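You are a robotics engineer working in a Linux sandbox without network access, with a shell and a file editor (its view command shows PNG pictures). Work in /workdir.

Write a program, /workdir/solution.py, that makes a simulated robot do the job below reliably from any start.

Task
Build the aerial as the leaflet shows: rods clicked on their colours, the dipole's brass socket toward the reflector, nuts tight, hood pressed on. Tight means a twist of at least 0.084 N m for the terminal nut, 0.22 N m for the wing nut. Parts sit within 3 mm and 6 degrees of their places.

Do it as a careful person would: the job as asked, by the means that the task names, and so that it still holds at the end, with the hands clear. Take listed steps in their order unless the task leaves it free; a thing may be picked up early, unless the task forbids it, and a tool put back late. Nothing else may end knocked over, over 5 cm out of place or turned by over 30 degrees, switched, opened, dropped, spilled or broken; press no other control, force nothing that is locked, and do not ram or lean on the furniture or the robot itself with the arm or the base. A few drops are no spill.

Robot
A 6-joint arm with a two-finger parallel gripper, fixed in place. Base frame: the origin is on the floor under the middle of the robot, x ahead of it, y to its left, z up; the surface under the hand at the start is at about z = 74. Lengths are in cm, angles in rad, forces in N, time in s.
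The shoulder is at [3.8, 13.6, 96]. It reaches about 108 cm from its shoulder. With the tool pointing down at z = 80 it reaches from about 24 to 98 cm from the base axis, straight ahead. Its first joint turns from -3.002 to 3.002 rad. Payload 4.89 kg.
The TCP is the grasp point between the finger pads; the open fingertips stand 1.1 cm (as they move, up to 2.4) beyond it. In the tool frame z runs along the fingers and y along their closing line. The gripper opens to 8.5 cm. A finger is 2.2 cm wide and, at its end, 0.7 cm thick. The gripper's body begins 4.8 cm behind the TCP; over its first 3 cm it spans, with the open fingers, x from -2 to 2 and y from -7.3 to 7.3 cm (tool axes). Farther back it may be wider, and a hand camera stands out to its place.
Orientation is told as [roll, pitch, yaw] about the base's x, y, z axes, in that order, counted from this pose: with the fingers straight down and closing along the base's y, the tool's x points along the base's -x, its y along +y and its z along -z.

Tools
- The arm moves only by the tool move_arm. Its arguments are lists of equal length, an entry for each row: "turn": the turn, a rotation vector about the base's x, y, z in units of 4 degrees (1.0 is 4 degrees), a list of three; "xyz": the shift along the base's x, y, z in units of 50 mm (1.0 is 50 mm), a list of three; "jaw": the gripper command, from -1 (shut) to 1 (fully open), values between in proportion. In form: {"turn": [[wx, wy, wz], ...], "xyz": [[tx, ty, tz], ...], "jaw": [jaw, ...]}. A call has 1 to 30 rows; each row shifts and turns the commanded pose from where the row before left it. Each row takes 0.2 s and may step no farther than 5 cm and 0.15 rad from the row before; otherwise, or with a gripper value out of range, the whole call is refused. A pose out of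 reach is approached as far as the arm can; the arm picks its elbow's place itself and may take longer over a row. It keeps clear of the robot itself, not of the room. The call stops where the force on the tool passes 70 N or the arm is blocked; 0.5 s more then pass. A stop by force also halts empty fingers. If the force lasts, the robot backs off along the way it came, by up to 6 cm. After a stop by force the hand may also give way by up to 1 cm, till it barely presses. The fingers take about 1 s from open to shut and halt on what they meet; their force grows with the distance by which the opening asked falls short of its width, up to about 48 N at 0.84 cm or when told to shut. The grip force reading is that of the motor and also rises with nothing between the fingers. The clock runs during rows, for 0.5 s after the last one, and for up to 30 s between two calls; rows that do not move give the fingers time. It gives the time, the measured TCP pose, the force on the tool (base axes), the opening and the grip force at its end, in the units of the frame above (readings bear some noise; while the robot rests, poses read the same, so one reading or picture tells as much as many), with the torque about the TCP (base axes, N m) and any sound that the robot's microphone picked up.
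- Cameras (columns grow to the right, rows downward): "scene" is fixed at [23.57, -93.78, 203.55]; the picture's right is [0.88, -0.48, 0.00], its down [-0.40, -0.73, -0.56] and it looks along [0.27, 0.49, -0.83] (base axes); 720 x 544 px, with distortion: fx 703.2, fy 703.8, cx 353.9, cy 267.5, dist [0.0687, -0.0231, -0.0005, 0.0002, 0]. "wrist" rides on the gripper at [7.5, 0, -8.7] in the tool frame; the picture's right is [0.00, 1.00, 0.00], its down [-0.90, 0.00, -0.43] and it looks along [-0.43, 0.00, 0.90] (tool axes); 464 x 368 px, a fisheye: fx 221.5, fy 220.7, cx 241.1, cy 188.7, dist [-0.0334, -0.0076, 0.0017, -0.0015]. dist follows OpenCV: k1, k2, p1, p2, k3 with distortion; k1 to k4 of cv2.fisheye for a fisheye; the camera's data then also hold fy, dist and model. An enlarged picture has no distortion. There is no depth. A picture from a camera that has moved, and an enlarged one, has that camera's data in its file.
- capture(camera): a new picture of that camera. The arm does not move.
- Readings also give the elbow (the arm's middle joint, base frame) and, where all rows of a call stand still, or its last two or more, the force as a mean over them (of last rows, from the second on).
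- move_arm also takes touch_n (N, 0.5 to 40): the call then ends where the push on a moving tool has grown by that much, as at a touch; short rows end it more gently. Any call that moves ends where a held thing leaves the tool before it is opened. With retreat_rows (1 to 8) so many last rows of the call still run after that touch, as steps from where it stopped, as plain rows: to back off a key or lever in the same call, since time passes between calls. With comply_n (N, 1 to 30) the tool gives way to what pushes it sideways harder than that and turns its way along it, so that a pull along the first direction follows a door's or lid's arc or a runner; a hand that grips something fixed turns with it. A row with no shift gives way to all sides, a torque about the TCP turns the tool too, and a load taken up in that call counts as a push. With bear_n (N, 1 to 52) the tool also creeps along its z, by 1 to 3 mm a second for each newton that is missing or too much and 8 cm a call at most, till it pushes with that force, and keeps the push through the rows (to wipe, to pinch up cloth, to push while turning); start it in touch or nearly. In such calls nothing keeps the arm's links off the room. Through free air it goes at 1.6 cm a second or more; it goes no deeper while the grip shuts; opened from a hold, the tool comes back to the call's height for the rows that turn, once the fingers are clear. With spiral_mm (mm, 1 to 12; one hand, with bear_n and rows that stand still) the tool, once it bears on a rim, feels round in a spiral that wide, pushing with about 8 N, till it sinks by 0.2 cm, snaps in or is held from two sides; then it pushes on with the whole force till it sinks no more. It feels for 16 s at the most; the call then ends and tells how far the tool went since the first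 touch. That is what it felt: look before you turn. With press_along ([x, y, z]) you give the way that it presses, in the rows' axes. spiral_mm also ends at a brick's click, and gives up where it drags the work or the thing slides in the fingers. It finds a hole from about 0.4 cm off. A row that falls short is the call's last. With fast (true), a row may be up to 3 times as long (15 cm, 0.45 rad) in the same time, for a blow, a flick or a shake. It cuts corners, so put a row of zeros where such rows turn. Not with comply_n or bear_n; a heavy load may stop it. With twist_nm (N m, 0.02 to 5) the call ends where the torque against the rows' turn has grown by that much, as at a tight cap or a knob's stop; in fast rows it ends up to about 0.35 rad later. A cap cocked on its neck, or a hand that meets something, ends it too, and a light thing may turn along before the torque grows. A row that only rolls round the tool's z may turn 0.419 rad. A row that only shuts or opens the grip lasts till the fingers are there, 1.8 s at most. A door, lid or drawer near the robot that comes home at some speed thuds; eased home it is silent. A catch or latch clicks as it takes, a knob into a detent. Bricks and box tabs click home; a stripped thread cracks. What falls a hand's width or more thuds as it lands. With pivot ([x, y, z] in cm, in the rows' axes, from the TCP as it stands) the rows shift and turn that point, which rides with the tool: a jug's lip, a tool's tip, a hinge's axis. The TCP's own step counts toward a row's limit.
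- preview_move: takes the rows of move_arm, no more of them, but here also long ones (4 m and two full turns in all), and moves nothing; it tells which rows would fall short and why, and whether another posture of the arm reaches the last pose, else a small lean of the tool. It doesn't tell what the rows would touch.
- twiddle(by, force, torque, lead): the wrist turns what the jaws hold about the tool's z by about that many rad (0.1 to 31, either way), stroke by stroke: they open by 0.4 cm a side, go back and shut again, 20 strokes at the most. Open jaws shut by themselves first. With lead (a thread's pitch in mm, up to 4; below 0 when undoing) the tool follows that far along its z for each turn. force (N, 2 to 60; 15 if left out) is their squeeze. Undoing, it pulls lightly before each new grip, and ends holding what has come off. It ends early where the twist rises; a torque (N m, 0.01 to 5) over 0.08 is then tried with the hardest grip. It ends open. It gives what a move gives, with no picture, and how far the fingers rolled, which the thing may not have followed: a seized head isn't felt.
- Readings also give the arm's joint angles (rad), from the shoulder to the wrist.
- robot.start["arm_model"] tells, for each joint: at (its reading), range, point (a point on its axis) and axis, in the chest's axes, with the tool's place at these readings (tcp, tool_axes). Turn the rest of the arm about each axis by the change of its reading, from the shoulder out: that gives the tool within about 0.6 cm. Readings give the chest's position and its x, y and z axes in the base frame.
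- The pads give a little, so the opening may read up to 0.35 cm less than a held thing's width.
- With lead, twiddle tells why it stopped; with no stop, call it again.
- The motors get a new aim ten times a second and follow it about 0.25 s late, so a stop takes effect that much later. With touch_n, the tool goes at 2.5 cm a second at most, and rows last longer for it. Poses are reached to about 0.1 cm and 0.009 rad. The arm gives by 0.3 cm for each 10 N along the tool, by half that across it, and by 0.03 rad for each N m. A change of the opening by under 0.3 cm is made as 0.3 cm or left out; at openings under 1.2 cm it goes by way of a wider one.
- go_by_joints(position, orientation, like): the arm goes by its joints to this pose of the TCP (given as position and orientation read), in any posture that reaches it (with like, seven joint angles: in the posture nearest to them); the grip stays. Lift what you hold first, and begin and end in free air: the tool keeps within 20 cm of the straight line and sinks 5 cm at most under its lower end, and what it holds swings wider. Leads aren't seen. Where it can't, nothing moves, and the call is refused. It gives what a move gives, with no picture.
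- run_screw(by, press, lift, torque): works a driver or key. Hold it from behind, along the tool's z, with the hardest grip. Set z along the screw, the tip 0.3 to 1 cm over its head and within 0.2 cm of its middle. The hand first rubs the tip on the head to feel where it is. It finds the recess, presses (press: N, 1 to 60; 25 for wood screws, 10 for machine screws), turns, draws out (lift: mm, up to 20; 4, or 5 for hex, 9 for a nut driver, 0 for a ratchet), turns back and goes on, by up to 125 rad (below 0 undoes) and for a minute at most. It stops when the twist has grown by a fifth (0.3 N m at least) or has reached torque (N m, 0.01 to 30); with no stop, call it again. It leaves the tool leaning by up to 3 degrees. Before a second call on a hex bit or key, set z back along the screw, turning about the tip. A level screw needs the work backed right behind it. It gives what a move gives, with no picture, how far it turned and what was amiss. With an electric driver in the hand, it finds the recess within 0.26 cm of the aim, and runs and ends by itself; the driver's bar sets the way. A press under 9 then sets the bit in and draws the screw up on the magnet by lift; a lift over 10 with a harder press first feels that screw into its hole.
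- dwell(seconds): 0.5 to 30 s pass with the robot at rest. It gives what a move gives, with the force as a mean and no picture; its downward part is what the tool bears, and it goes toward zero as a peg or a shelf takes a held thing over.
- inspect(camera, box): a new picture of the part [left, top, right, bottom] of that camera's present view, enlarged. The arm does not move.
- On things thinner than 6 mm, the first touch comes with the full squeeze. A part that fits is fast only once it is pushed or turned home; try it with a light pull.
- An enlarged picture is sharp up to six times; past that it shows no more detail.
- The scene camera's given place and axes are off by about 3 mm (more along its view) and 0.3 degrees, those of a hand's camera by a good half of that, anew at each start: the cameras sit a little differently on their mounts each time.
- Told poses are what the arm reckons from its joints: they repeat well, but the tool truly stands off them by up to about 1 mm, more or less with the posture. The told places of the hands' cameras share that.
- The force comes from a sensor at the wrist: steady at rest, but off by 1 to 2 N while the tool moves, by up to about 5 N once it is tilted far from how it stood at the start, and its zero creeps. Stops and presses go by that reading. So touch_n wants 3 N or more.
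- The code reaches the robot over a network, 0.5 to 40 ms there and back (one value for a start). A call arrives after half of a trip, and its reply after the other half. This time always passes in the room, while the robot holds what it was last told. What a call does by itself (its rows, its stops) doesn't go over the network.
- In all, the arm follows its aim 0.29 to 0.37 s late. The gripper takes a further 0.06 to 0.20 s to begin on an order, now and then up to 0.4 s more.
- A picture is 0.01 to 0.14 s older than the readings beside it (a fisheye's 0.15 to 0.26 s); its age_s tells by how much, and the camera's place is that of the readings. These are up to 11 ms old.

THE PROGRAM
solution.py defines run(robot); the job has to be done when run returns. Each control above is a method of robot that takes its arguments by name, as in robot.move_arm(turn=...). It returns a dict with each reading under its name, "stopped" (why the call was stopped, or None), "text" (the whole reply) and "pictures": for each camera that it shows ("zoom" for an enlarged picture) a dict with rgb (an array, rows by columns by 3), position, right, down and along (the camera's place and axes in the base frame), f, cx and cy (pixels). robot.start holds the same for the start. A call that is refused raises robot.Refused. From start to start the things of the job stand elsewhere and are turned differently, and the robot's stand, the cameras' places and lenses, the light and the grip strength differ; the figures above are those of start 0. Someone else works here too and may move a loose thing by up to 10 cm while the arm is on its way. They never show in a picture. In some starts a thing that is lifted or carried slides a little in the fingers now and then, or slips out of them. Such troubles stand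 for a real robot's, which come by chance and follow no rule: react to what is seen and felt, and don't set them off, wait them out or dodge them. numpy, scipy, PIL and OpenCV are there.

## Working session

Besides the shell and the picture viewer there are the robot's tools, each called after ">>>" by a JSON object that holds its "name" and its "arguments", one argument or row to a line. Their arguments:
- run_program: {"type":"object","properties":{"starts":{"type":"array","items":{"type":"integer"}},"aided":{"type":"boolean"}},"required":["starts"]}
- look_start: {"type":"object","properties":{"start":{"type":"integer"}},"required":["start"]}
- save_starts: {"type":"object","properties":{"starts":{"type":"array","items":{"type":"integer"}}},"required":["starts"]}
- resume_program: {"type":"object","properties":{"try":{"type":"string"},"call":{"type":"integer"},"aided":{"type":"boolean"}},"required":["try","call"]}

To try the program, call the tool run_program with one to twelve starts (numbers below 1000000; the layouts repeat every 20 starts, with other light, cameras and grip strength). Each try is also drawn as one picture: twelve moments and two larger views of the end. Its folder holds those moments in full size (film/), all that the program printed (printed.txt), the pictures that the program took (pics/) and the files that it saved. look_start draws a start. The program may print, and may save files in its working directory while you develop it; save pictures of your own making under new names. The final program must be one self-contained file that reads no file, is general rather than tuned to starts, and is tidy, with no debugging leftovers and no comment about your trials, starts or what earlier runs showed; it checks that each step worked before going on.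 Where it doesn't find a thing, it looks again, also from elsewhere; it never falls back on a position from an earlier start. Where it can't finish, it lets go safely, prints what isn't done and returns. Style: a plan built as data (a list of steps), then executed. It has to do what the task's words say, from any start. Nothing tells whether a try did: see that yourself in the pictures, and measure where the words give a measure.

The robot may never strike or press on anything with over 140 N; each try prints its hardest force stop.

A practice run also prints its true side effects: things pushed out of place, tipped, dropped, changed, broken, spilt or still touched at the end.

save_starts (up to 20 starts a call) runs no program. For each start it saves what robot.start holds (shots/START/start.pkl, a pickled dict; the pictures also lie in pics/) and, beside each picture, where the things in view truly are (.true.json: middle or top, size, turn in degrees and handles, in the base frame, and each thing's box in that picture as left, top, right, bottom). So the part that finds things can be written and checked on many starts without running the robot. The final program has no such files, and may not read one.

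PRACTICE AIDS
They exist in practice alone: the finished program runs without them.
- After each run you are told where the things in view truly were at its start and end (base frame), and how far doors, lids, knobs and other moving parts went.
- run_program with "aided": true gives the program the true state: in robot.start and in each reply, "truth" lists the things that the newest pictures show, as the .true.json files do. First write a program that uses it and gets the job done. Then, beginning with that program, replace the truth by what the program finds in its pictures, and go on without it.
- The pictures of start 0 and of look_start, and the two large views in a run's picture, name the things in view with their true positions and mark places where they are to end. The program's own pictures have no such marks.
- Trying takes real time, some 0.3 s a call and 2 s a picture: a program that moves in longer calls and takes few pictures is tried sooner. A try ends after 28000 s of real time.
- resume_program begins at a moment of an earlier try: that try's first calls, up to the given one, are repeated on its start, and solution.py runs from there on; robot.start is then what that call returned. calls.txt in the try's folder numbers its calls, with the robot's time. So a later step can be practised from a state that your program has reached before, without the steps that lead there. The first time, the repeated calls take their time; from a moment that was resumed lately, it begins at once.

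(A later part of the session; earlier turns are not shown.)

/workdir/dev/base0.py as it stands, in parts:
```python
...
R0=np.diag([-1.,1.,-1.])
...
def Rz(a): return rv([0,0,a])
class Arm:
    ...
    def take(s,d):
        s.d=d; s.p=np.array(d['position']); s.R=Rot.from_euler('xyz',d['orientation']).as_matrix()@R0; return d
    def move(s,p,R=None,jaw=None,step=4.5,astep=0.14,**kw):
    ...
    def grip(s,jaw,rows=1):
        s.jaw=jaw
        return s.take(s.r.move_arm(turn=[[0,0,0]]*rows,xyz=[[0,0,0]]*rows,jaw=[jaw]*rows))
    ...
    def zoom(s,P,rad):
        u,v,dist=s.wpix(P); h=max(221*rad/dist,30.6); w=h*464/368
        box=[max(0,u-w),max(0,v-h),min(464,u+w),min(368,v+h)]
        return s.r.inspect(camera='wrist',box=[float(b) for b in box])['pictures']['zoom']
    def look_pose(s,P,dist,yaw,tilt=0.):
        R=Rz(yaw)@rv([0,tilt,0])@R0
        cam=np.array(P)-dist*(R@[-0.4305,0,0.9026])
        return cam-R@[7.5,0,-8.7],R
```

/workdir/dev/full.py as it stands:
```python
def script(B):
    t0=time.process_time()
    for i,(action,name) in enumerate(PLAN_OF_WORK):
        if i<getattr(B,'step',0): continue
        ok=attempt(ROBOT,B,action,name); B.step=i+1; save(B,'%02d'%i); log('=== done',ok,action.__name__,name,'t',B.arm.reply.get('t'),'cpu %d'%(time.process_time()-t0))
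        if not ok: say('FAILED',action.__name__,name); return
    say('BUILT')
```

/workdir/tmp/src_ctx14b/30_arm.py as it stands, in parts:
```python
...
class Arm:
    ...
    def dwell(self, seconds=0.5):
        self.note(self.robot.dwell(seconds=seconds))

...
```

>>> {"name": "resume_program", "arguments": {
  "try": "086_start1055",
  "call": 841
}}

```text
start 1055: the program ran to its end; ended at 1442 s after 33 calls; force stops 0; side effects: none; picture: runs/089_start1055/film.png
truly, at the start (base frame, cm): reflector bar middle [45.0, -6.9, 75.0], turned 79.0 degrees; balun board middle [31.7, -55.9, 75.2], turned -1.0 degrees; wing nut middle [43.4, -54.6, 74.7], turned 126.0 degrees; folded dipole middle [40.3, -24.5, 76.1], turned 77.0 degrees; terminal nut middle [54.8, -61.8, 74.6], turned -136.0 degrees; terminal nut middle [63.3, -59.2, 74.6], turned -130.0 degrees; weather hood middle [73.3, -37.0, 75.4], turned -91.0 degrees; director rod middle [32.6, 20.1, 75.5], turned -157.0 degrees; director rod middle [37.3, 37.8, 75.1], turned 125.0 degrees; director rod middle [39.1, 16.5, 76.7], turned -81.0 degrees; director rod middle [57.3, 4.9, 75.0], turned 40.0 degrees; director rod middle [33.6, 12.0, 75.0], turned -85.0 degrees; short batten middle [45.1, -34.9, 75.2], turned -87.0 degrees; narrow board middle [43.5, -49.3, 74.4], turned -78.0 degrees
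truly, at the end (base frame, cm): reflector bar middle [51.3, 7.8, 79.8], turned 90.0 degrees; balun board middle [51.3, -0.1, 82.7], turned 90.0 degrees; wing nut middle [51.3, 7.8, 81.7], turned -111.0 degrees; folded dipole middle [51.3, 0.5, 81.0], turned -90.0 degrees; terminal nut middle [49.2, 0.0, 83.1], turned 1.0 degrees; terminal nut middle [53.4, 0.0, 83.1], turned 153.0 degrees; weather hood middle [73.3, -37.0, 75.4], turned -91.0 degrees; director rod middle [40.9, -64.1, 75.5], turned 134.0 degrees; director rod middle [37.3, 37.8, 75.1], turned 125.0 degrees; director rod middle [39.1, 16.5, 76.7], turned -81.0 degrees; director rod middle [58.7, 29.1, 75.5], turned -165.0 degrees; director rod middle [46.6, 40.9, 75.0], turned 15.0 degrees; leaflet middle [80.2, -2.3, 87.3], turned -106.0 degrees; long batten middle [37.6, 25.4, 75.2], turned -81.0 degrees; short batten middle [45.1, -34.9, 75.2], turned -87.0 degrees
[51.24  7.8  83.63] [0.002, -0.002, 1.321] 1.72 [-0.4, -0.5, 0.6] [0.06, -0.04, 0.02]
15 0.873 -0.01 [-0.1, -0.2, 0.6] 1.72 None
16 0.847 0.0 [-0.3, -0.3, 0.7] 1.72 None
17 0.811 0.0 [-0.2, -0.5, 0.3] 1.72 None
18 0.786 0.0 [0.0, -0.3, 0.4] 1.72 None
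19 0.752 0.01 [-0.4, -0.1, 0.5] 1.77 None
20 0.728 0.1 [-0.2, -0.7, 0.5] 1.84 None
21 0.712 0.78 [-0.2, -0.2, 0.3] 1.8 None
```

```bash
cd /workdir && cat > dev/s_twist.py <<'P'
def tip(op): return np.sqrt(5.715**2-(op/2-0.52)**2)-3.275
def run(robot):
    a=Arm(robot); a.jaw=a.d['opening']/4.265-1; p=a.p-[0,0,3.5]
    a.move(a.p+[0,0,2])
    p=np.array([p[0]-2.1,7.8,80.8+0.37+tip(1.7)]); R=Rz(np.radians(76))@R0
    a.grip(4.7/4.265-1,4); a.move(p+[0,0,3.5],R); a.move(p,R,step=0.7); a.grip(a.jaw,3)
    zero=a.d['moment'][2]; a.grip(-1,9); print(a.d['orientation'],a.d['opening'],a.d['moment'])
    for i in range(40):
        d=a.take(robot.move_arm(turn=[[0,0,-0.015/np.radians(4)],[0,0,0]],xyz=[[0,0,0]]*2,jaw=[a.jaw]*2))
        print(i+1,d['orientation'][2],round(d['moment'][2]-zero,3),d['opening'],end=' | ')
        if d['moment'][2]-zero>=0.25: break
    print([round(robot.dwell(seconds=1)['moment'][2]-zero,2) for _ in range(5)])
    a.grip(4.7/4.265-1,6); a.move(a.p+[0,0,3.5])
    a.move(a.p+[0,0,8]); a.grip(1,4)
    a.move(*a.look_pose(np.array([51.3,3,82]),18,0.))
    a.zoom([51.3,2,82],7)
P
cat dev/base0.py dev/s_twist.py > solution.py
```

```text
(no output)
```

>>> {"name": "resume_program", "arguments": {
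  "try": "086_start1055",
  "call": 841
}}

```text
start 1055: the program ran to its end; ended at 1458 s after 45 calls; force stops 0; side effects: none; picture: runs/090_start1055/film.png
truly, at the start (base frame, cm): reflector bar middle [45.0, -6.9, 75.0], turned 79.0 degrees; balun board middle [31.7, -55.9, 75.2], turned -1.0 degrees; wing nut middle [43.4, -54.6, 74.7], turned 126.0 degrees; folded dipole middle [40.3, -24.5, 76.1], turned 77.0 degrees; terminal nut middle [54.8, -61.8, 74.6], turned -136.0 degrees; terminal nut middle [63.3, -59.2, 74.6], turned -130.0 degrees; weather hood middle [73.3, -37.0, 75.4], turned -91.0 degrees; director rod middle [32.6, 20.1, 75.5], turned -157.0 degrees; director rod middle [37.3, 37.8, 75.1], turned 125.0 degrees; director rod middle [39.1, 16.5, 76.7], turned -81.0 degrees; director rod middle [57.3, 4.9, 75.0], turned 40.0 degrees; director rod middle [33.6, 12.0, 75.0], turned -85.0 degrees; short batten middle [45.1, -34.9, 75.2], turned -87.0 degrees; narrow board middle [43.5, -49.3, 74.4], turned -78.0 degrees
truly, at the end (base frame, cm): reflector bar middle [51.3, 7.8, 79.8], turned 90.0 degrees; balun board middle [51.3, -0.1, 82.7], turned 90.0 degrees; wing nut middle [51.3, 7.8, 81.7], turned -105.0 degrees; folded dipole middle [51.3, 0.5, 81.0], turned -90.0 degrees; terminal nut middle [49.2, 0.0, 83.1], turned 1.0 degrees; terminal nut middle [53.4, 0.0, 83.1], turned 153.0 degrees; weather hood middle [73.3, -37.0, 75.4], turned -91.0 degrees; director rod middle [40.9, -64.1, 75.5], turned 134.0 degrees; director rod middle [37.3, 37.8, 75.1], turned 125.0 degrees; director rod middle [39.1, 16.5, 76.7], turned -81.0 degrees; director rod middle [58.7, 29.1, 75.5], turned -165.0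 degrees; director rod middle [46.6, 40.9, 75.0], turned 15.0 degrees; leaflet middle [80.2, -2.3, 87.3], turned -106.0 degrees; long batten middle [37.6, 25.4, 75.2], turned -81.0 degrees; short batten middle [45.1, -34.9, 75.2], turned -87.0 degrees
[0.0, -0.002, 1.323] 1.36 [0.04, 0.06, -0.01]
1 1.316 0.16 1.36 | 2 1.3 0.15 1.36 | 3 1.283 0.15 1.36 | 4 1.268 0.14 1.36 | 5 1.255 0.12 1.36 | 6 1.237 0.11 1.36 | 7 1.222 0.09 1.36 | 8 1.208 0.1 1.36 | 9 1.192 0.08 1.36 | 10 1.177 0.09 1.36 | 11 1.161 0.08 1.33 | 12 1.145 0.08 1.33 | 13 1.127 0.05 1.33 | 14 1.117 0.04 1.33 | 15 1.099 0.05 1.33 | 16 1.082 0.03 1.33 | 17 1.07 0.01 1.33 | 18 1.053 0.0 1.33 | 19 1.038 0.0 1.33 | 20 1.021 0.01 1.28 | 21 1.007 -0.02 1.28 | 22 0.995 0.03 1.28 | 23 0.977 0.06 1.28 | 24 0.965 0.08 1.28 | 25 0.951 0.11 1.28 | 26 0.939 0.2 1.24 | 27 0.929 0.18 1.24 | 28 0.911 0.39 1.28 | [0.24, 0.16, 0.13, 0.13, 0.22]
```

```bash
cd /workdir && dev/final.sh && cat src/70_handling.py && cat dev/z.py
```

```text
2327 solution.py
longest line 138
1e50fd6e951dec820d2b0268f69296b1  solution.py
# ---------------------------------------------------------------- picking up and putting down

SQUEEZE = {"hood": 0.4}
FAIR_COST = 2.5


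class Hands:
    """Picks things up, carries them and puts them down."""

    def __init__(self, arm, eyes, planner):
        self.arm, self.eyes, self.planner = arm, eyes, planner
        self.resorts = deque([self.rake, self.snatch, self.drag])

    def pick(self, thing, move):
        """Grips a thing and gets it clear. Unless that works, the planner will prefer other grips from then on."""
        arm, (start, grip) = self.arm, move.way_in
        self.planner.misses.append(grip)
        arm.set_jaws(spare(move.width), 1)
        arm.travel(start)
        if not self.eyes.still_there(thing):
            raise Setback("the %s has moved" % thing.name)
        arm.move(shifted(grip, unit((start - grip)[:3, 3])), grip, step=0.5, touch_n=5, rest=1)
        if gap(arm.tool, grip)[0] > 0.3:
            arm.move(start)
            raise Setback("the fingers met something on their way to the %s" % thing.name)
        arm.gripped = arm.set_jaws(0 if move.rough else move.width - SQUEEZE.get(thing.kind, 0.9), 3)
        if not (0.2 if move.rough else move.width - 0.38) < arm.gripped < move.width + 0.25:
            arm.set_jaws(spare(move.width))
            arm.move(start)
            raise Setback("the fingers did not close on the %s as they should" % thing.name)
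        arm.load = Load(thing, shifted(move.hold, at(inv(arm.tool), grip[:3, 3]) * [1, 0, 1]))
        for T in move.way_out:
            if not arm.move(T, step=1.5):
                arm.move(T, step=0.5, touch_n=10)
        arm.check_load()
        self.planner.misses.pop()

    def tool_for(self, T, height=0.0):
        """The tool's pose that has the load this high above a pose."""
        return shifted(T @ inv(self.arm.load.hold), height * Z)

    def load_height(self):
        return lowest(self.arm.load.thing.shape, self.arm.aim @ self.arm.load.hold)

    def hover(self, T, height):
        """Carries the load to this high above a pose, and makes up for how it has slid."""
        self.arm.travel(self.tool_for(T, height + 1.0))
        self.arm.load = self.arm.load._replace(hold=self.eyes.in_hand(*self.arm.load))
        self.arm.move(self.tool_for(T, height))
        self.arm.check_load()

    def let_go(self, T=None):
        """Opens the fingers, leaving the load where it is or where it will settle, and draws back."""
        arm = self.arm
        thing, hold = arm.load
        thing.pose, arm.load = arm.tool @ hold if T is None else T, None
        arm.set_jaws(spare(arm.gripped + 0.1), 3)
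        way = self.planner.way_in(arm.aim, arm.gripped + 0.1)
        arm.move(shifted(arm.aim, -3.5 * arm.aim[:3, 2]) if way is None else way[0], step=1.2)

    def put_down(self, T):
        self.hover(T, 0.8)
        self.arm.move(self.tool_for(T, -0.12), step=0.12, touch_n=3)
        self.arm.check_load()
        self.let_go(T)

    def free(self):
        """Puts down whatever the hand still holds: on a bare spot, or for want of one on what is under it."""
        arm = self.arm
        if arm.load:
            arm.move(shifted(arm.aim, np.clip(13 - self.load_height(), 0, 3.5) * Z), step=1.0)
            arm.check_load()
            spot = self.planner.spot_for(arm.load, arm.aim, arm.opening)
            if spot is not None:
                arm.travel(self.tool_for(spot, 2.0))
            arm.move(shifted(arm.aim, -(self.load_height() + 1.0) * Z), step=0.15, touch_n=3)
            self.let_go()

    def rake(self, thing):
        """Sweeps a small thing into the open with a loose rod; tells whether there was a way to."""
        arm, rods = self.arm, [t for t in self.arm.room.others(thing) if t.kind.endswith("rod") and not t.built]
        for rod in rods if thing.shape.radius < 5 else []:
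            self.eyes.locate(rod)
            move = self.planner.by_the_end(rod) if thing.pose is not None else None
            stops = move and self.planner.sweep(thing, rod, move)
            if stops is not None:
                self.pick(rod, move)
                self.hover(stops[0], 0.0)
                outside, behind, beyond = self.tool_for(stops)
                if arm.move(behind, step=0.4, touch_n=4):
                    arm.move(beyond, step=0.3, touch_n=4)
                    thing.pose = shifted(thing.pose, (arm.aim - behind)[:3, 3])
                    arm.move(behind, step=1.2)
                arm.move(outside, step=1.2)
                self.free()
                return True
        return False

    def snatch(self, thing):
        """Gets a nut out in a rough grip; tells whether there was a way to."""
        move = self.planner.anyhow(thing) if thing.kind.endswith("nut") else None
        if move is not None:
            self.pick(thing, move)
            self.free()
        return move is not None

    def drag(self, thing):
        """Draws a thing into the open under the shut fingers; tells whether there was a way to."""
        arm, way = self.arm, self.planner.to_open(thing)
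        if way is not None:
            step = (way[1] - way[0])[:3, 3]
            arm.set_jaws(0)
            arm.travel(shifted(way[0], 1.5 * Z))
            arm.move(shifted(way[0], -0.4 * Z), step=0.15, touch_n=4, loaded=True)
            arm.move(arm.aim, rest=3, bear_n=7)
            arm.move(shifted(arm.aim, step), step=0.3, bear_n=7)
            arm.move(shifted(arm.aim, 3 * Z), step=1.2)
            thing.pose = shifted(thing.pose, step)
        return way is not None

    def dislodge(self, thing):
        """Gets a thing out of a spot where no proper grip reaches it. A resort that fails comes last from then on."""
        for _ in range(len(self.resorts)):
            self.resorts.rotate(-1)
            if thing.pose is None or self.resorts[-1](thing):
                return self.resorts.rotate(1)
        raise Setback("there is no way to grip the %s" % thing.name)

    def put_aside(self, thing, limit=FAIR_COST, depth=0):
        """Moves a thing to a bare spot; if it is hemmed in, a loose part that is in its way instead, or else dislodges it."""
        move = self.planner.to_bench(thing, limit)
        if move is not None:
            self.pick(thing, move)
            return self.put_down(move.target)
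        hindrance = self.planner.in_the_way(thing) if depth < 2 else None
        if hindrance is None:
            return self.dislodge(thing)
        self.eyes.locate(hindrance)
        return self.put_aside(hindrance, limit, depth + 1)

    def fetch(self, thing, seat):
        """Takes a thing in a grip that suits its seat, first standing it up if need be; returns the seat turned to suit.

        The reflector's legs are too short for a leaning hand to stand it up on the bench, so it goes to its seat from its side.
        """
        for attempt in range(6):
            self.eyes.locate(thing)
            lenient = attempt > 1 or (thing.kind == "reflector" and thing.pose[2, 2] < 0.5)
            move = self.planner.to_seat(thing, seat, lenient)
            if move is not None:
                self.pick(thing, move)
                return move.target
            self.put_aside(thing, FAIR_COST + 0.5 * attempt)
        raise Setback("the %s won't stand up" % thing.name)
# z.py run cols scale calls... : montage of the zoom pictures of these calls (a-b ranges allowed)
import sys,glob; sys.path.insert(0,'/workdir/dev'); from mont import mont
run=sys.argv[1] if sys.argv[1]!='-' else sorted(glob.glob('/workdir/runs/*'))[-1]
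F=sorted(glob.glob(run+'/pics/*zoom.png'),key=lambda f:int(f.split('/')[-1].split('_')[0]))
D=dict(zip([int(l.split()[0]) for l in open(run+'/calls.txt') if l.split()[-1]=='inspect'][-len(F):],F)); sel=[]
for a in sys.argv[4:]:
    lo,hi=map(int,(a.split('-')*2)[:2]); sel+=[n for n in D if lo<=n<=hi]
mont([D[n] for n in sel],int(sys.argv[2]),float(sys.argv[3]),'/workdir/tmp/m1.png',[str(n) for n in sel])
```

```bash
cd /workdir && timeout 100 python3 dev/z.py runs/086_start1055 10 0.33 1200-1372
```

```text
(no output)
```

View /workdir/tmp/m1.png

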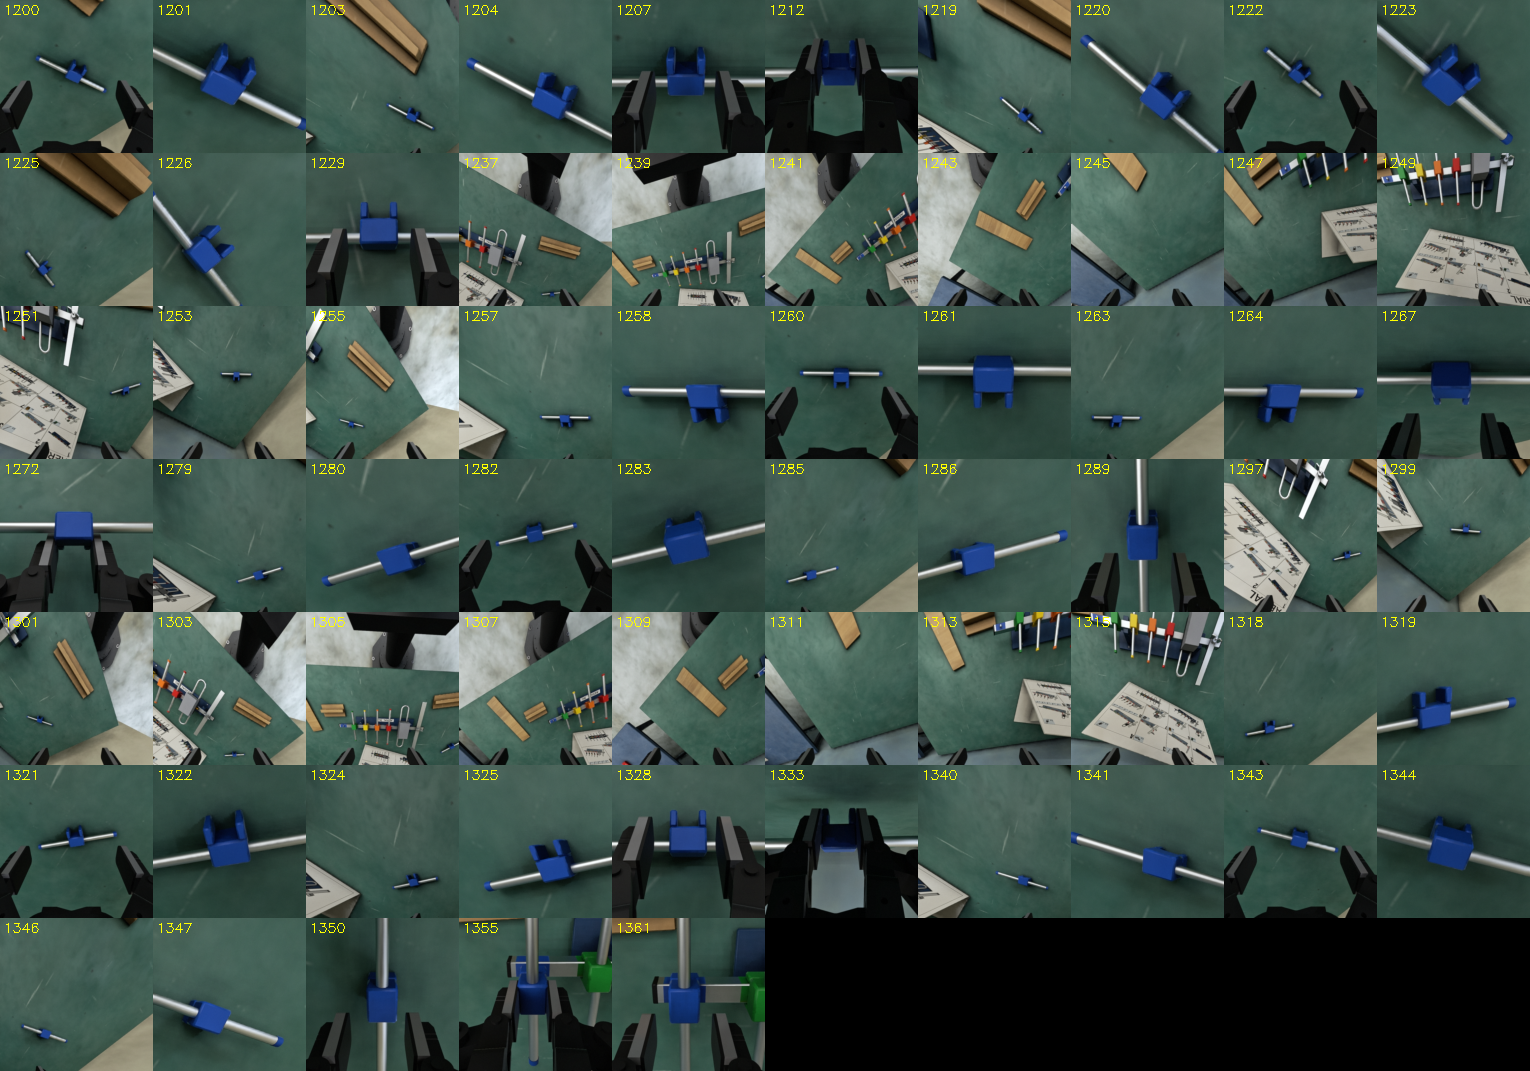

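```bash
cd /workdir && cat dev/mk.sh && dev/mk.sh dev/full.py && wc -l solution.py
```

```text
#!/bin/bash
# mk.sh script.py [state file]: builds a development solution.py; prints the call to resume from
cd /workdir; cat src/*.py dev/harness.py $1 > solution.py
if [ -n "$2" ]; then echo "STATE='$(cat $2)'" >> solution.py; python3 -c "
import pickle,zlib,base64;print('resume at call',pickle.loads(zlib.decompress(base64.b64decode(open('$2').read())))['n'])"; else echo "STATE=None" >> solution.py; fi
python3 -m py_compile solution.py
2406 solution.py
```

>>> {"name": "run_program", "arguments": {
  "starts": [1059,1060,1061,1062,1063,1064]
}}

```text
start 1059: the program ran to its end; ended at 1663 s after 1078 calls; force stops 0; side effects: none; picture: runs/091_start1059/film.png
truly, at the start (base frame, cm): reflector bar middle [44.9, -39.1, 76.2], turned -87.0 degrees; balun board middle [38.0, -19.3, 74.6], turned 88.0 degrees; wing nut middle [61.2, -61.7, 75.5], turned 115.0 degrees; folded dipole middle [42.3, -62.5, 76.1], turned -30.0 degrees; terminal nut middle [46.9, -16.8, 74.6], turned 144.0 degrees; terminal nut middle [62.9, -27.1, 74.6], turned -2.0 degrees; weather hood middle [70.8, -52.5, 75.9], turned 108.0 degrees; director rod middle [68.5, 19.0, 75.0], turned 9.0 degrees; director rod middle [57.6, 40.3, 75.0], turned 63.0 degrees; director rod middle [59.0, 11.5, 75.0], turned -96.0 degrees; director rod middle [45.3, -5.0, 75.0], turned -137.0 degrees; director rod middle [63.2, -5.4, 75.0], turned 1.0 degrees; short batten middle [45.1, -43.1, 75.2], turned -87.0 degrees; leaflet middle [83.9, -13.5, 87.3], turned -74.0 degrees; narrow board middle [61.8, -60.3, 74.4], turned -66.0 degrees
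truly, at the end (base frame, cm): reflector bar middle [56.3, 2.7, 79.8], turned -90.0 degrees; wing nut middle [56.3, 2.8, 81.7], turned 83.0 degrees; folded dipole middle [56.3, -4.5, 81.0], turned -90.0 degrees; weather hood middle [56.3, -5.0, 83.1], turned 90.0 degrees; director rod middle [56.3, -11.5, 80.3], turned 90.0 degrees; director rod middle [56.3, -17.0, 80.3], turned -90.0 degrees; director rod middle [56.3, -22.5, 80.3], turned 91.0 degrees; director rod middle [56.3, -28.0, 80.3], turned 90.0 degrees; director rod middle [56.3, -33.5, 80.3], turned 90.0 degrees; short batten middle [45.1, -43.1, 75.2], turned -87.0 degrees; narrow board middle [61.8, -60.3, 74.4], turned -66.0 degrees; leaflet middle [83.9, -13.5, 87.3], turned -74.0 degrees
 448 SETBACK the second nut slipped out of the fingers op [1.2, 1.2, 0.31, 0.31]
screw_on, second nut: the second nut slipped out of the fingers
 733 SETBACK the red rod slipped out of the fingers op [2.55, 2.55, 1.57, 1.57]
click_on, red rod: the red rod slipped out of the fingers
 932 SETBACK the yellow rod slipped out of the fingers op [1.99, 1.99, 1.09, 1.09]
click_on, yellow rod: the yellow rod slipped out of the fingers
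1078 BUILT

start 1060: the program ran to its end; ended at 1269 s after 851 calls; force stops 0; side effects: none; picture: runs/091_start1060/film.png
truly, at the start (base frame, cm): reflector bar middle [51.2, -50.9, 75.0], turned -173.0 degrees; balun board middle [73.3, -10.9, 74.6], turned -63.0 degrees; wing nut middle [55.7, -36.3, 74.7], turned 161.0 degrees; folded dipole middle [53.4, -20.0, 76.1], turned -129.0 degrees; terminal nut middle [80.7, -59.1, 74.6], turned -151.0 degrees; terminal nut middle [70.7, -29.0, 74.6], turned -158.0 degrees; weather hood middle [66.8, -51.0, 76.1], turned 162.0 degrees; director rod middle [73.0, 49.0, 75.0], turned 93.0 degrees; director rod middle [77.2, 43.6, 75.0], turned 49.0 degrees; director rod middle [73.6, 6.1, 75.0], turned 92.0 degrees; director rod middle [62.3, 30.6, 75.0], turned 163.0 degrees; director rod middle [53.7, 5.4, 75.0], turned 56.0 degrees
truly, at the end (base frame, cm): reflector bar middle [66.3, 12.8, 79.8], turned -90.0 degrees; wing nut middle [66.3, 12.8, 81.7], turned -119.0 degrees; folded dipole middle [66.3, 5.5, 81.0], turned -90.0 degrees; weather hood middle [66.3, 5.0, 83.1], turned -90.0 degrees; director rod middle [66.3, -1.5, 80.3], turned 90.0 degrees; director rod middle [66.3, -7.0, 80.3], turned -90.0 degrees; director rod middle [66.3, -12.5, 80.3], turned 91.0 degrees; director rod middle [66.3, -18.0, 80.3], turned 90.0 degrees; director rod middle [66.3, -23.5, 80.3], turned 91.0 degrees; short batten middle [62.8, -35.0, 75.2], turned -90.0 degrees; narrow board middle [64.2, -47.2, 74.4], turned -93.0 degrees; leaflet middle [96.2, -9.2, 87.3], turned -80.0 degrees
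 316 SETBACK the balun has moved op [None, 2.75, 2.75, None]
lay_on, balun: the balun has moved
 851 BUILT

start 1061: the program ran to its end; ended at 1251 s after 818 calls; force stops 0; side effects: none; picture: runs/091_start1061/film.png
truly, at the start (base frame, cm): reflector bar middle [56.2, 22.6, 75.0], turned 34.0 degrees; balun board middle [41.8, 13.5, 74.6], turned 137.0 degrees; wing nut middle [82.6, -4.4, 74.7], turned -1.0 degrees; folded dipole middle [83.2, 12.7, 76.1], turned -136.0 degrees; terminal nut middle [38.7, 8.8, 74.6], turned -73.0 degrees; terminal nut middle [58.8, -1.4, 74.6], turned 3.0 degrees; weather hood middle [66.3, -17.2, 75.9], turned -45.0 degrees; director rod middle [32.4, 52.3, 75.0], turned 99.0 degrees; director rod middle [7.3, 65.4, 75.0], turned 107.0 degrees; director rod middle [36.4, 18.6, 75.0], turned 152.0 degrees; director rod middle [4.6, 53.9, 75.0], turned -142.0 degrees; director rod middle [24.7, 32.4, 75.0], turned -71.0 degrees; short batten middle [62.1, 5.5, 75.2], turned -45.0 degrees; narrow board middle [73.4, -3.5, 74.4], turned -46.0 degrees
truly, at the end (base frame, cm): reflector bar middle [30.8, 41.8, 79.8], turned 135.0 degrees; wing nut middle [30.8, 41.8, 81.7], turned 136.0 degrees; folded dipole middle [35.9, 36.6, 81.0], turned -45.0 degrees; weather hood middle [36.3, 36.3, 83.1], turned -45.0 degrees; director rod middle [40.9, 31.7, 80.3], turned 135.0 degrees; director rod middle [44.8, 27.8, 80.3], turned -45.0 degrees; director rod middle [48.6, 23.9, 80.3], turned -45.0 degrees; director rod middle [52.5, 20.0, 80.3], turned -45.0 degrees; director rod middle [56.4, 16.1, 80.3], turned 135.0 degrees; short batten middle [62.1, 5.5, 75.2], turned -45.0 degrees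; narrow board middle [73.4, -3.5, 74.4], turned -46.0 degrees; leaflet middle [66.8, 51.1, 87.3], turned -41.0 degrees
 818 BUILT

start 1062: the program ran to its end; ended at 1382 s after 906 calls; force stops 0; side effects: none; picture: runs/091_start1062/film.png
truly, at the start (base frame, cm): reflector bar middle [43.0, -41.6, 75.0], turned -178.0 degrees; balun board middle [86.3, -29.4, 74.6], turned -152.0 degrees; wing nut middle [47.5, -22.8, 74.7], turned 133.0 degrees; folded dipole middle [62.4, -31.6, 76.1], turned 40.0 degrees; terminal nut middle [49.4, -29.5, 74.6], turned -51.0 degrees; terminal nut middle [51.7, -10.0, 74.6], turned 105.0 degrees; weather hood middle [61.4, -55.3, 75.4], turned 109.0 degrees; director rod middle [46.5, 13.1, 75.0], turned -90.0 degrees; director rod middle [44.7, 24.5, 75.0], turned -93.0 degrees; director rod middle [62.1, 18.4, 75.0], turned 147.0 degrees; director rod middle [54.1, 3.3, 75.0], turned -151.0 degrees; director rod middle [61.8, 45.4, 75.0], turned -125.0 degrees; short batten middle [56.2, -35.1, 75.2], turned -93.0 degrees; narrow board middle [58.3, -46.8, 74.4], turned -90.0 degrees
truly, at the end (base frame, cm): reflector bar middle [61.3, 12.8, 79.8], turned -90.0 degrees; wing nut middle [61.3, 12.8, 81.7], turned 94.0 degrees; folded dipole middle [61.3, 5.5, 81.0], turned -90.0 degrees; weather hood middle [61.3, 5.0, 83.1], turned 90.0 degrees; director rod middle [61.3, -1.5, 80.3], turned -90.0 degrees; director rod middle [61.3, -7.0, 80.3], turned 89.0 degrees; director rod middle [61.3, -12.5, 80.3], turned 91.0 degrees; director rod middle [61.3, -18.0, 80.3], turned -90.0 degrees; director rod middle [61.3, -23.5, 80.3], turned 91.0 degrees; short batten middle [56.2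, -35.1, 75.2], turned -93.0 degrees; narrow board middle [58.3, -46.8, 74.4], turned -90.0 degrees; leaflet middle [84.4, 4.0, 87.3], turned -84.0 degrees
 138 SETBACK the green rod slipped out of the fingers op [2.55, 2.55, 1.61, 1.61]
make_room, reflector: the green rod slipped out of the fingers
 600 SETBACK the red rod slipped out of the fingers op [2.0, 1.09, 1.09, 1.09]
click_on, red rod: the red rod slipped out of the fingers
 906 BUILT

start 1063: the program ran to its end; ended at 1316 s after 878 calls; force stops 0; side effects: none; picture: runs/091_start1063/film.png
truly, at the start (base frame, cm): reflector bar middle [58.3, -15.3, 75.0], turned 1.0 degrees; balun board middle [64.2, -18.2, 74.6], turned 103.0 degrees; wing nut middle [96.2, -26.6, 74.7], turned -54.0 degrees; folded dipole middle [89.4, 10.0, 76.1], turned -4.0 degrees; terminal nut middle [95.5, 5.7, 74.6], turned 45.0 degrees; terminal nut middle [89.7, -5.0, 74.6], turned -137.0 degrees; weather hood middle [75.9, -27.8, 76.2], turned 38.0 degrees; director rod middle [66.9, 23.4, 75.0], turned -60.0 degrees; director rod middle [89.2, 34.4, 75.0], turned 165.0 degrees; director rod middle [79.6, 24.7, 75.6], turned -24.0 degrees; director rod middle [63.6, 69.6, 75.0], turned 92.0 degrees; director rod middle [67.2, 37.2, 75.0], turned -104.0 degrees; short batten middle [77.8, -10.0, 75.2], turned -90.0 degrees; narrow board middle [77.3, -25.8, 74.4], turned -93.0 degrees
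truly, at the end (base frame, cm): reflector bar middle [81.3, 37.7, 79.8], turned 90.0 degrees; wing nut middle [81.3, 37.8, 81.7], turned -80.0 degrees; folded dipole middle [81.3, 30.5, 81.0], turned -90.0 degrees; weather hood middle [81.3, 30.0, 83.1], turned 90.0 degrees; director rod middle [81.3, 23.5, 80.3], turned 90.0 degrees; director rod middle [81.3, 18.0, 80.3], turned -90.0 degrees; director rod middle [81.3, 12.5, 80.3], turned 90.0 degrees; director rod middle [81.3, 7.0, 80.3], turned -90.0 degrees; director rod middle [81.3, 1.5, 80.3], turned -90.0 degrees; short batten middle [77.8, -10.0, 75.2], turned -90.0 degrees; narrow board middle [77.3, -25.8, 74.4], turned -93.0 degrees; leaflet middle [113.2, 23.3, 87.3], turned -81.0 degrees
 137 SETBACK the blue rod has moved op [None, 3.48, 3.48, None]
make_room, reflector: the blue rod has moved
 878 BUILT

start 1064: the program ran to its end; ended at 1284 s after 859 calls; force stops 0; side effects: none; picture: runs/091_start1064/film.png
truly, at the start (base frame, cm): reflector bar middle [39.8, -60.2, 75.0], turned 167.0 degrees; balun board middle [65.0, -30.9, 74.6], turned -80.0 degrees; wing nut middle [40.5, -24.6, 74.7], turned 86.0 degrees; folded dipole middle [56.1, -60.1, 76.1], turned 78.0 degrees; terminal nut middle [63.7, -14.6, 74.6], turned -151.0 degrees; terminal nut middle [73.4, -39.0, 74.6], turned 24.0 degrees; weather hood middle [63.0, -22.1, 75.8], turned 123.0 degrees; director rod middle [43.4, 18.4, 75.0], turned -138.0 degrees; director rod middle [53.9, 42.4, 75.0], turned 125.0 degrees; director rod middle [43.9, -13.7, 75.0], turned 175.0 degrees; director rod middle [65.7, 14.5, 75.0], turned 171.0 degrees; director rod middle [37.2, 2.9, 75.0], turned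 -33.0 degrees
truly, at the end (base frame, cm): reflector bar middle [56.3, 7.8, 79.8], turned -90.0 degrees; wing nut middle [56.3, 7.8, 81.7], turned 82.0 degrees; folded dipole middle [56.3, 0.5, 81.0], turned -90.0 degrees; weather hood middle [56.3, 0.0, 83.1], turned 90.0 degrees; director rod middle [56.3, -6.5, 80.3], turned 90.0 degrees; director rod middle [56.3, -12.0, 80.3], turned -90.0 degrees; director rod middle [56.3, -17.5, 80.3], turned -90.0 degrees; director rod middle [56.3, -23.0, 80.3], turned 90.0 degrees; director rod middle [56.3, -28.5, 80.3], turned 90.0 degrees; short batten middle [52.8, -40.0, 75.2], turned -90.0 degrees; narrow board middle [53.3, -51.8, 74.4], turned -90.0 degrees; leaflet middle [85.9, 2.2, 87.3], turned -83.0 degrees
 112 SETBACK the green rod has moved op [None, 3.5, 3.5, None]
make_room, reflector: the green rod has moved
 859 BUILT
```

>>> {"name": "run_program", "arguments": {
  "starts": [1065,1066,1067,1068,1069,1070]
}}

```text
start 1065: the program ran to its end; ended at 1337 s after 921 calls; force stops 0; side effects: none; picture: runs/092_start1065/film.png
truly, at the start (base frame, cm): reflector bar middle [69.0, 24.5, 75.6], turned -67.0 degrees; balun board middle [59.0, 6.6, 74.6], turned 42.0 degrees; wing nut middle [72.7, 0.1, 74.7], turned -92.0 degrees; folded dipole middle [81.5, -12.7, 76.3], turned 96.0 degrees; terminal nut middle [61.0, -9.5, 74.6], turned 165.0 degrees; terminal nut middle [55.6, -2.6, 74.6], turned -134.0 degrees; weather hood middle [77.2, -32.5, 75.4], turned 118.0 degrees; director rod middle [59.9, 35.7, 75.0], turned -113.0 degrees; director rod middle [53.3, 51.2, 75.0], turned -21.0 degrees; director rod middle [86.4, 19.8, 75.0], turned 173.0 degrees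; director rod middle [78.8, 53.9, 75.0], turned -62.0 degrees; director rod middle [68.6, 67.8, 75.0], turned 88.0 degrees; narrow board middle [68.3, -21.8, 74.4], turned -90.0 degrees
truly, at the end (base frame, cm): reflector bar middle [71.3, 37.8, 79.8], turned -90.0 degrees; wing nut middle [71.3, 37.8, 81.7], turned -66.0 degrees; folded dipole middle [71.3, 30.5, 81.0], turned -90.0 degrees; weather hood middle [71.3, 30.0, 83.1], turned 90.0 degrees; director rod middle [71.3, 23.5, 80.3], turned 90.0 degrees; director rod middle [71.3, 18.0, 80.3], turned 90.0 degrees; director rod middle [71.3, 12.5, 80.3], turned 90.0 degrees; director rod middle [71.3, 7.0, 80.3], turned 90.0 degrees; director rod middle [71.3, 1.5, 80.3], turned 90.0 degrees; short batten middle [74.8, -11.0, 75.2], turned -87.0 degrees; narrow board middle [68.3, -21.8, 74.4], turned -90.0 degrees; leaflet middle [103.3, 24.1, 87.3], turned -87.0 degrees
 302 SETBACK the balun has moved op [None, 2.81, 2.81, None]
lay_on, balun: the balun has moved
 372 SETBACK the first nut slipped out of the fingers op [1.27, 1.27, 0.35, 0.35]
screw_on, first nut: the first nut slipped out of the fingers
 921 BUILT

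start 1066: the program ran to its end; ended at 1156 s after 774 calls; force stops 0; side effects: none; picture: runs/092_start1066/film.png
truly, at the start (base frame, cm): reflector bar middle [59.6, -38.6, 75.9], turned 71.0 degrees; balun board middle [46.4, -60.9, 74.6], turned -74.0 degrees; wing nut middle [48.0, -47.3, 74.7], turned 178.0 degrees; folded dipole middle [45.7, -19.2, 76.1], turned 152.0 degrees; terminal nut middle [70.0, -55.1, 75.4], turned -37.0 degrees; terminal nut middle [39.8, -40.5, 74.6], turned 95.0 degrees; weather hood middle [72.4, -64.8, 75.4], turned 9.0 degrees; director rod middle [49.0, 2.6, 75.0], turned -53.0 degrees; director rod middle [48.8, 37.1, 75.0], turned 60.0 degrees; director rod middle [67.4, 12.5, 75.0], turned 124.0 degrees; director rod middle [72.3, 2.5, 75.0], turned 125.0 degrees; director rod middle [58.0, 28.1, 76.7], turned -85.0 degrees; short batten middle [62.1, -39.6, 75.2], turned -114.0 degrees; narrow board middle [61.5, -52.8, 74.4], turned -90.0 degrees
truly, at the end (base frame, cm): reflector bar middle [61.3, 7.8, 79.8], turned 90.0 degrees; wing nut middle [61.3, 7.8, 81.7], turned -92.0 degrees; folded dipole middle [61.3, 0.5, 81.0], turned -90.0 degrees; weather hood middle [61.3, 0.0, 83.1], turned 90.0 degrees; director rod middle [61.3, -6.5, 80.3], turned -90.0 degrees; director rod middle [61.3, -12.0, 80.3], turned 90.0 degrees; director rod middle [61.3, -17.5, 80.3], turned -89.0 degrees; director rod middle [61.3, -23.0, 80.3], turned -90.0 degrees; director rod middle [61.3, -28.5, 80.3], turned -90.0 degrees; short batten middle [62.1, -39.6, 75.2], turned -114.0 degrees; narrow board middle [61.5, -52.8, 74.4], turned -90.0 degrees; leaflet middle [91.7, -13.9, 87.3],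 turned -93.0 degrees
 774 BUILT

start 1067: the program ran to its end; ended at 1275 s after 835 calls; force stops 0; side effects: none; picture: runs/092_start1067/film.png
truly, at the start (base frame, cm): reflector bar middle [60.5, 21.7, 75.6], turned -172.0 degrees; balun board middle [77.8, -11.6, 75.2], turned -142.0 degrees; wing nut middle [94.1, -4.6, 74.7], turned -43.0 degrees; folded dipole middle [94.9, 14.7, 76.1], turned -173.0 degrees; terminal nut middle [62.1, -3.4, 74.6], turned 158.0 degrees; weather hood middle [69.3, -7.0, 75.4], turned -102.0 degrees; director rod middle [46.1, 28.4, 75.0], turned -73.0 degrees; director rod middle [16.8, 62.6, 75.0], turned 161.0 degrees; director rod middle [54.9, 44.8, 75.0], turned -12.0 degrees; director rod middle [43.1, 61.9, 75.0], turned 126.0 degrees; director rod middle [37.3, 36.2, 75.0], turned -25.0 degrees; short batten middle [76.2, 5.5, 75.2], turned -45.0 degrees; narrow board middle [87.7, -1.6, 74.4], turned -44.0 degrees
truly, at the end (base frame, cm): reflector bar middle [44.9, 41.7, 79.8], turned -45.0 degrees; wing nut middle [44.9, 41.8, 81.7], turned -73.0 degrees; folded dipole middle [50.1, 36.6, 81.0], turned -44.0 degrees; weather hood middle [50.4, 36.3, 83.1], turned -44.0 degrees; director rod middle [55.0, 31.7, 80.3], turned 136.0 degrees; director rod middle [58.9, 27.8, 80.3], turned -44.0 degrees; director rod middle [62.8, 23.9, 80.3], turned -45.0 degrees; director rod middle [66.7, 20.0, 80.3], turned 135.0 degrees; director rod middle [70.6, 16.1, 80.3], turned 136.0 degrees; short batten middle [76.2, 5.5, 75.2], turned -45.0 degrees; narrow board middle [87.7, -1.6, 74.4], turned -44.0 degrees; leaflet middle [77.0, 50.5, 87.3], turned -46.0 degrees
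 835 BUILT

start 1068: the program ran to its end; ended at 1321 s after 879 calls; force stops 0; side effects: none; picture: runs/092_start1068/film.png
truly, at the start (base frame, cm): reflector bar middle [69.6, -50.8, 75.0], turned 57.0 degrees; balun board middle [54.3, -62.5, 75.1], turned 130.0 degrees; wing nut middle [61.0, -62.0, 74.7], turned 50.0 degrees; folded dipole middle [45.1, -18.7, 76.1], turned 145.0 degrees; terminal nut middle [35.9, -43.4, 74.6], turned -121.0 degrees; terminal nut middle [37.5, -48.7, 74.6], turned 175.0 degrees; weather hood middle [37.2, -65.7, 75.4], turned -15.0 degrees; director rod middle [68.6, -4.2, 75.0], turned 21.0 degrees; director rod middle [50.3, 35.0, 75.0], turned 121.0 degrees; director rod middle [58.5, 20.9, 75.0], turned 48.0 degrees; director rod middle [47.0, 2.2, 75.0], turned 91.0 degrees; director rod middle [42.4, 21.7, 75.0], turned -131.0 degrees; short batten middle [52.8, -45.0, 75.2], turned -90.0 degrees
truly, at the end (base frame, cm): reflector bar middle [56.3, 2.8, 79.8], turned 90.0 degrees; wing nut middle [56.3, 2.8, 81.7], turned 73.0 degrees; folded dipole middle [56.3, -4.5, 81.0], turned -90.0 degrees; weather hood middle [56.3, -5.0, 83.1], turned 90.0 degrees; director rod middle [56.3, -11.5, 80.3], turned 90.0 degrees; director rod middle [56.3, -17.0, 80.3], turned -90.0 degrees; director rod middle [56.3, -22.5, 80.3], turned 90.0 degrees; director rod middle [56.3, -28.0, 80.3], turned -90.0 degrees; director rod middle [56.3, -33.5, 80.3], turned 90.0 degrees; short batten middle [52.8, -45.0, 75.2], turned -90.0 degrees; narrow board middle [56.3, -57.9, 74.4], turned -83.0 degrees; leaflet middle [88.1, -11.3, 87.3], turned -90.0 degrees
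 200 SETBACK the fingers did not close on the wing nut as they should op [2.6, 1.16, 2.68, 2.68]
screw_on, wing nut: the fingers did not close on the wing nut as they should
 879 BUILT

start 1069: the program ran to its end; ended at 1330 s after 891 calls; force stops 0; side effects: none; picture: runs/092_start1069/film.png
truly, at the start (base frame, cm): reflector bar middle [72.1, -20.4, 75.0], turned 118.0 degrees; balun board middle [75.0, -32.6, 74.6], turned 165.0 degrees; wing nut middle [54.9, -32.7, 74.7], turned -26.0 degrees; folded dipole middle [56.7, -45.4, 76.4], turned 120.0 degrees; terminal nut middle [81.7, -37.4, 74.6], turned 139.0 degrees; terminal nut middle [68.7, -58.3, 74.6], turned -47.0 degrees; weather hood middle [74.0, -60.1, 75.4], turned 180.0 degrees; director rod middle [63.5, 11.0, 75.0], turned -84.0 degrees; director rod middle [63.2, 37.1, 75.0], turned -55.0 degrees; director rod middle [77.2, 25.3, 75.0], turned -18.0 degrees; director rod middle [71.8, -2.3, 75.0], turned 65.0 degrees; director rod middle [61.8, 27.3, 75.0], turned 162.0 degrees; short batten middle [64.8, -40.8, 75.2], turned -93.0 degrees; narrow board middle [63.3, -51.9, 74.4], turned -90.0 degrees
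truly, at the end (base frame, cm): reflector bar middle [66.3, 7.9, 79.8], turned 90.0 degrees; wing nut middle [66.3, 7.8, 81.7], turned 76.0 degrees; folded dipole middle [66.3, 0.5, 81.0], turned -90.0 degrees; weather hood middle [66.3, 0.0, 83.1], turned -90.0 degrees; director rod middle [66.3, -6.5, 80.3], turned 90.0 degrees; director rod middle [66.3, -12.0, 80.3], turned 90.0 degrees; director rod middle [66.3, -17.5, 80.3], turned 90.0 degrees; director rod middle [66.3, -23.0, 80.3], turned -90.0 degrees; director rod middle [66.3, -28.5, 80.3], turned 90.0 degrees; short batten middle [64.8, -40.8, 75.2], turned -93.0 degrees; narrow board middle [63.3, -51.9, 74.4], turned -90.0 degrees; leaflet middle [97.2, -5.8, 87.3], turned -83.0 degrees
 891 BUILT

start 1070: the program ran to its end; ended at 790 s after 395 calls; force stops 0; side effects: none; picture: runs/092_start1070/film.png
truly, at the start (base frame, cm): reflector bar middle [70.2, -53.8, 75.0], turned 177.0 degrees; balun board middle [64.3, -26.0, 74.6], turned 159.0 degrees; wing nut middle [35.7, -24.4, 74.7], turned -30.0 degrees; folded dipole middle [47.1, -45.4, 76.8], turned -91.0 degrees; terminal nut middle [46.1, -27.4, 74.6], turned -110.0 degrees; terminal nut middle [48.9, -22.4, 74.6], turned -17.0 degrees; weather hood middle [68.8, -13.8, 75.4], turned 132.0 degrees; director rod middle [46.2, 5.1, 75.0], turned 0.0 degrees; director rod middle [68.7, 22.0, 75.0], turned 146.0 degrees; director rod middle [64.6, 1.1, 75.0], turned 149.0 degrees; director rod middle [58.7, 38.6, 75.0], turned -82.0 degrees; director rod middle [37.4, 0.8, 75.0], turned 170.0 degrees; short batten middle [50.9, -39.0, 75.2], turned -89.0 degrees; narrow board middle [53.3, -51.8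, 74.4], turned -90.0 degrees
truly, at the end (base frame, cm): reflector bar middle [56.3, 7.8, 79.8], turned -90.0 degrees; wing nut middle [56.3, 7.8, 81.7], turned 89.0 degrees; folded dipole middle [47.7, -52.2, 76.5], turned 82.0 degrees; director rod middle [68.7, 22.0, 75.0], turned 146.0 degrees; director rod middle [47.7, 47.0, 75.5], turned -75.0 degrees; director rod middle [58.7, 38.6, 75.0], turned -82.0 degrees; narrow board middle [53.3, -51.8, 74.4], turned -90.0 degrees; short batten middle [51.3, -38.3, 75.2], turned -90.0 degrees
 275 SETBACK the dipole slipped out of the fingers op [4.2, 4.2, 3.28, 3.28]
click_on, dipole: the dipole slipped out of the fingers
 305 SETBACK there is no way to grip the dipole op [None, 8.48, None, None]
click_on, dipole: there is no way to grip the dipole
 314 SETBACK there is no way to grip the dipole op [None, 8.48, None, None]
click_on, dipole: there is no way to grip the dipole
 323 SETBACK there is no way to grip the dipole op [None, 8.48, None, None]
click_on, dipole: there is no way to grip the dipole
 332 SETBACK there is no way to grip the dipole op [None, 8.48, None, None]
click_on, dipole: there is no way to grip the dipole
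 341 SETBACK there is no way to grip the dipole op [None, 8.48, None, None]
click_on, dipole: there is no way to grip the dipole
 350 SETBACK there is no way to grip the dipole op [None, 8.48, None, None]
click_on, dipole: there is no way to grip the dipole
 359 SETBACK there is no way to grip the dipole op [None, 8.48, None, None]
click_on, dipole: there is no way to grip the dipole
 368 SETBACK there is no way to grip the dipole op [None, 8.48, None, None]
click_on, dipole: there is no way to grip the dipole
 377 SETBACK there is no way to grip the dipole op [None, 8.48, None, None]
click_on, dipole: there is no way to grip the dipole
 386 SETBACK there is no way to grip the dipole op [None, 8.48, None, None]
click_on, dipole: there is no way to grip the dipole
 395 SETBACK there is no way to grip the dipole op [None, 8.48, None, None]
click_on, dipole: there is no way to grip the dipole
 395 FAILED click_on dipole
```

```bash
cd /workdir && timeout 100 python3 dev/z.py runs/092_start1070 5 0.6 258-314 && awk '$1>=255 && $1<=315' runs/092_start1070/log.txt | cut -c1-200 | tail -40; ls runs/092_start1070
```

```text
 257   stroke wing nut [-0.10 -0.06 0.01] [0.5 -1.1 0.1] 3 [0.00 0.00 0.00 0.36 0.43 0.47] side [2 1 1 0 0 1 2 1]
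 258 === done True screw_on wing nut t 385.7 cpu 41
 258 === done True make_room dipole t 385.7 cpu 41
 267 study dipole True [47.1 -45.3 76.7] tilt 17 lift 0.02 
 267 pick dipole w4.20 lean 17/0 hold [2.58 0.50 1.49] out [0.0 0.0 3.0] to [56.3 0.1 80.0] tilt 0
 273   gripped 4.2
 274     move_arm {} 18 p [53.01 -40.72 89.31] F [-0.6 -0.6 -0.1] M [0.09 -0.08 0.00] op 3.28 stopped in row 4: the held thing left the tool 
 275 SETBACK the dipole slipped out of the fingers op [4.2, 4.2, 3.28, 3.28]
 296 identify missing []
 305 study dipole True [47.8 -52.2 76.5] tilt 29 lift 0.12 
 305 SETBACK there is no way to grip the dipole op [None, 8.48, None, None]
 314 study dipole True [47.8 -52.2 76.5] tilt 30 lift 0.14 
 314 SETBACK there is no way to grip the dipole op [None, 8.48, None, None]
calls.txt
events.pkl
film
film.png
log.txt
pics
printed.txt
solution.py
state_00.txt
state_01.txt
state_02.txt
state_03.txt
state_04.txt
state_05.txt
```

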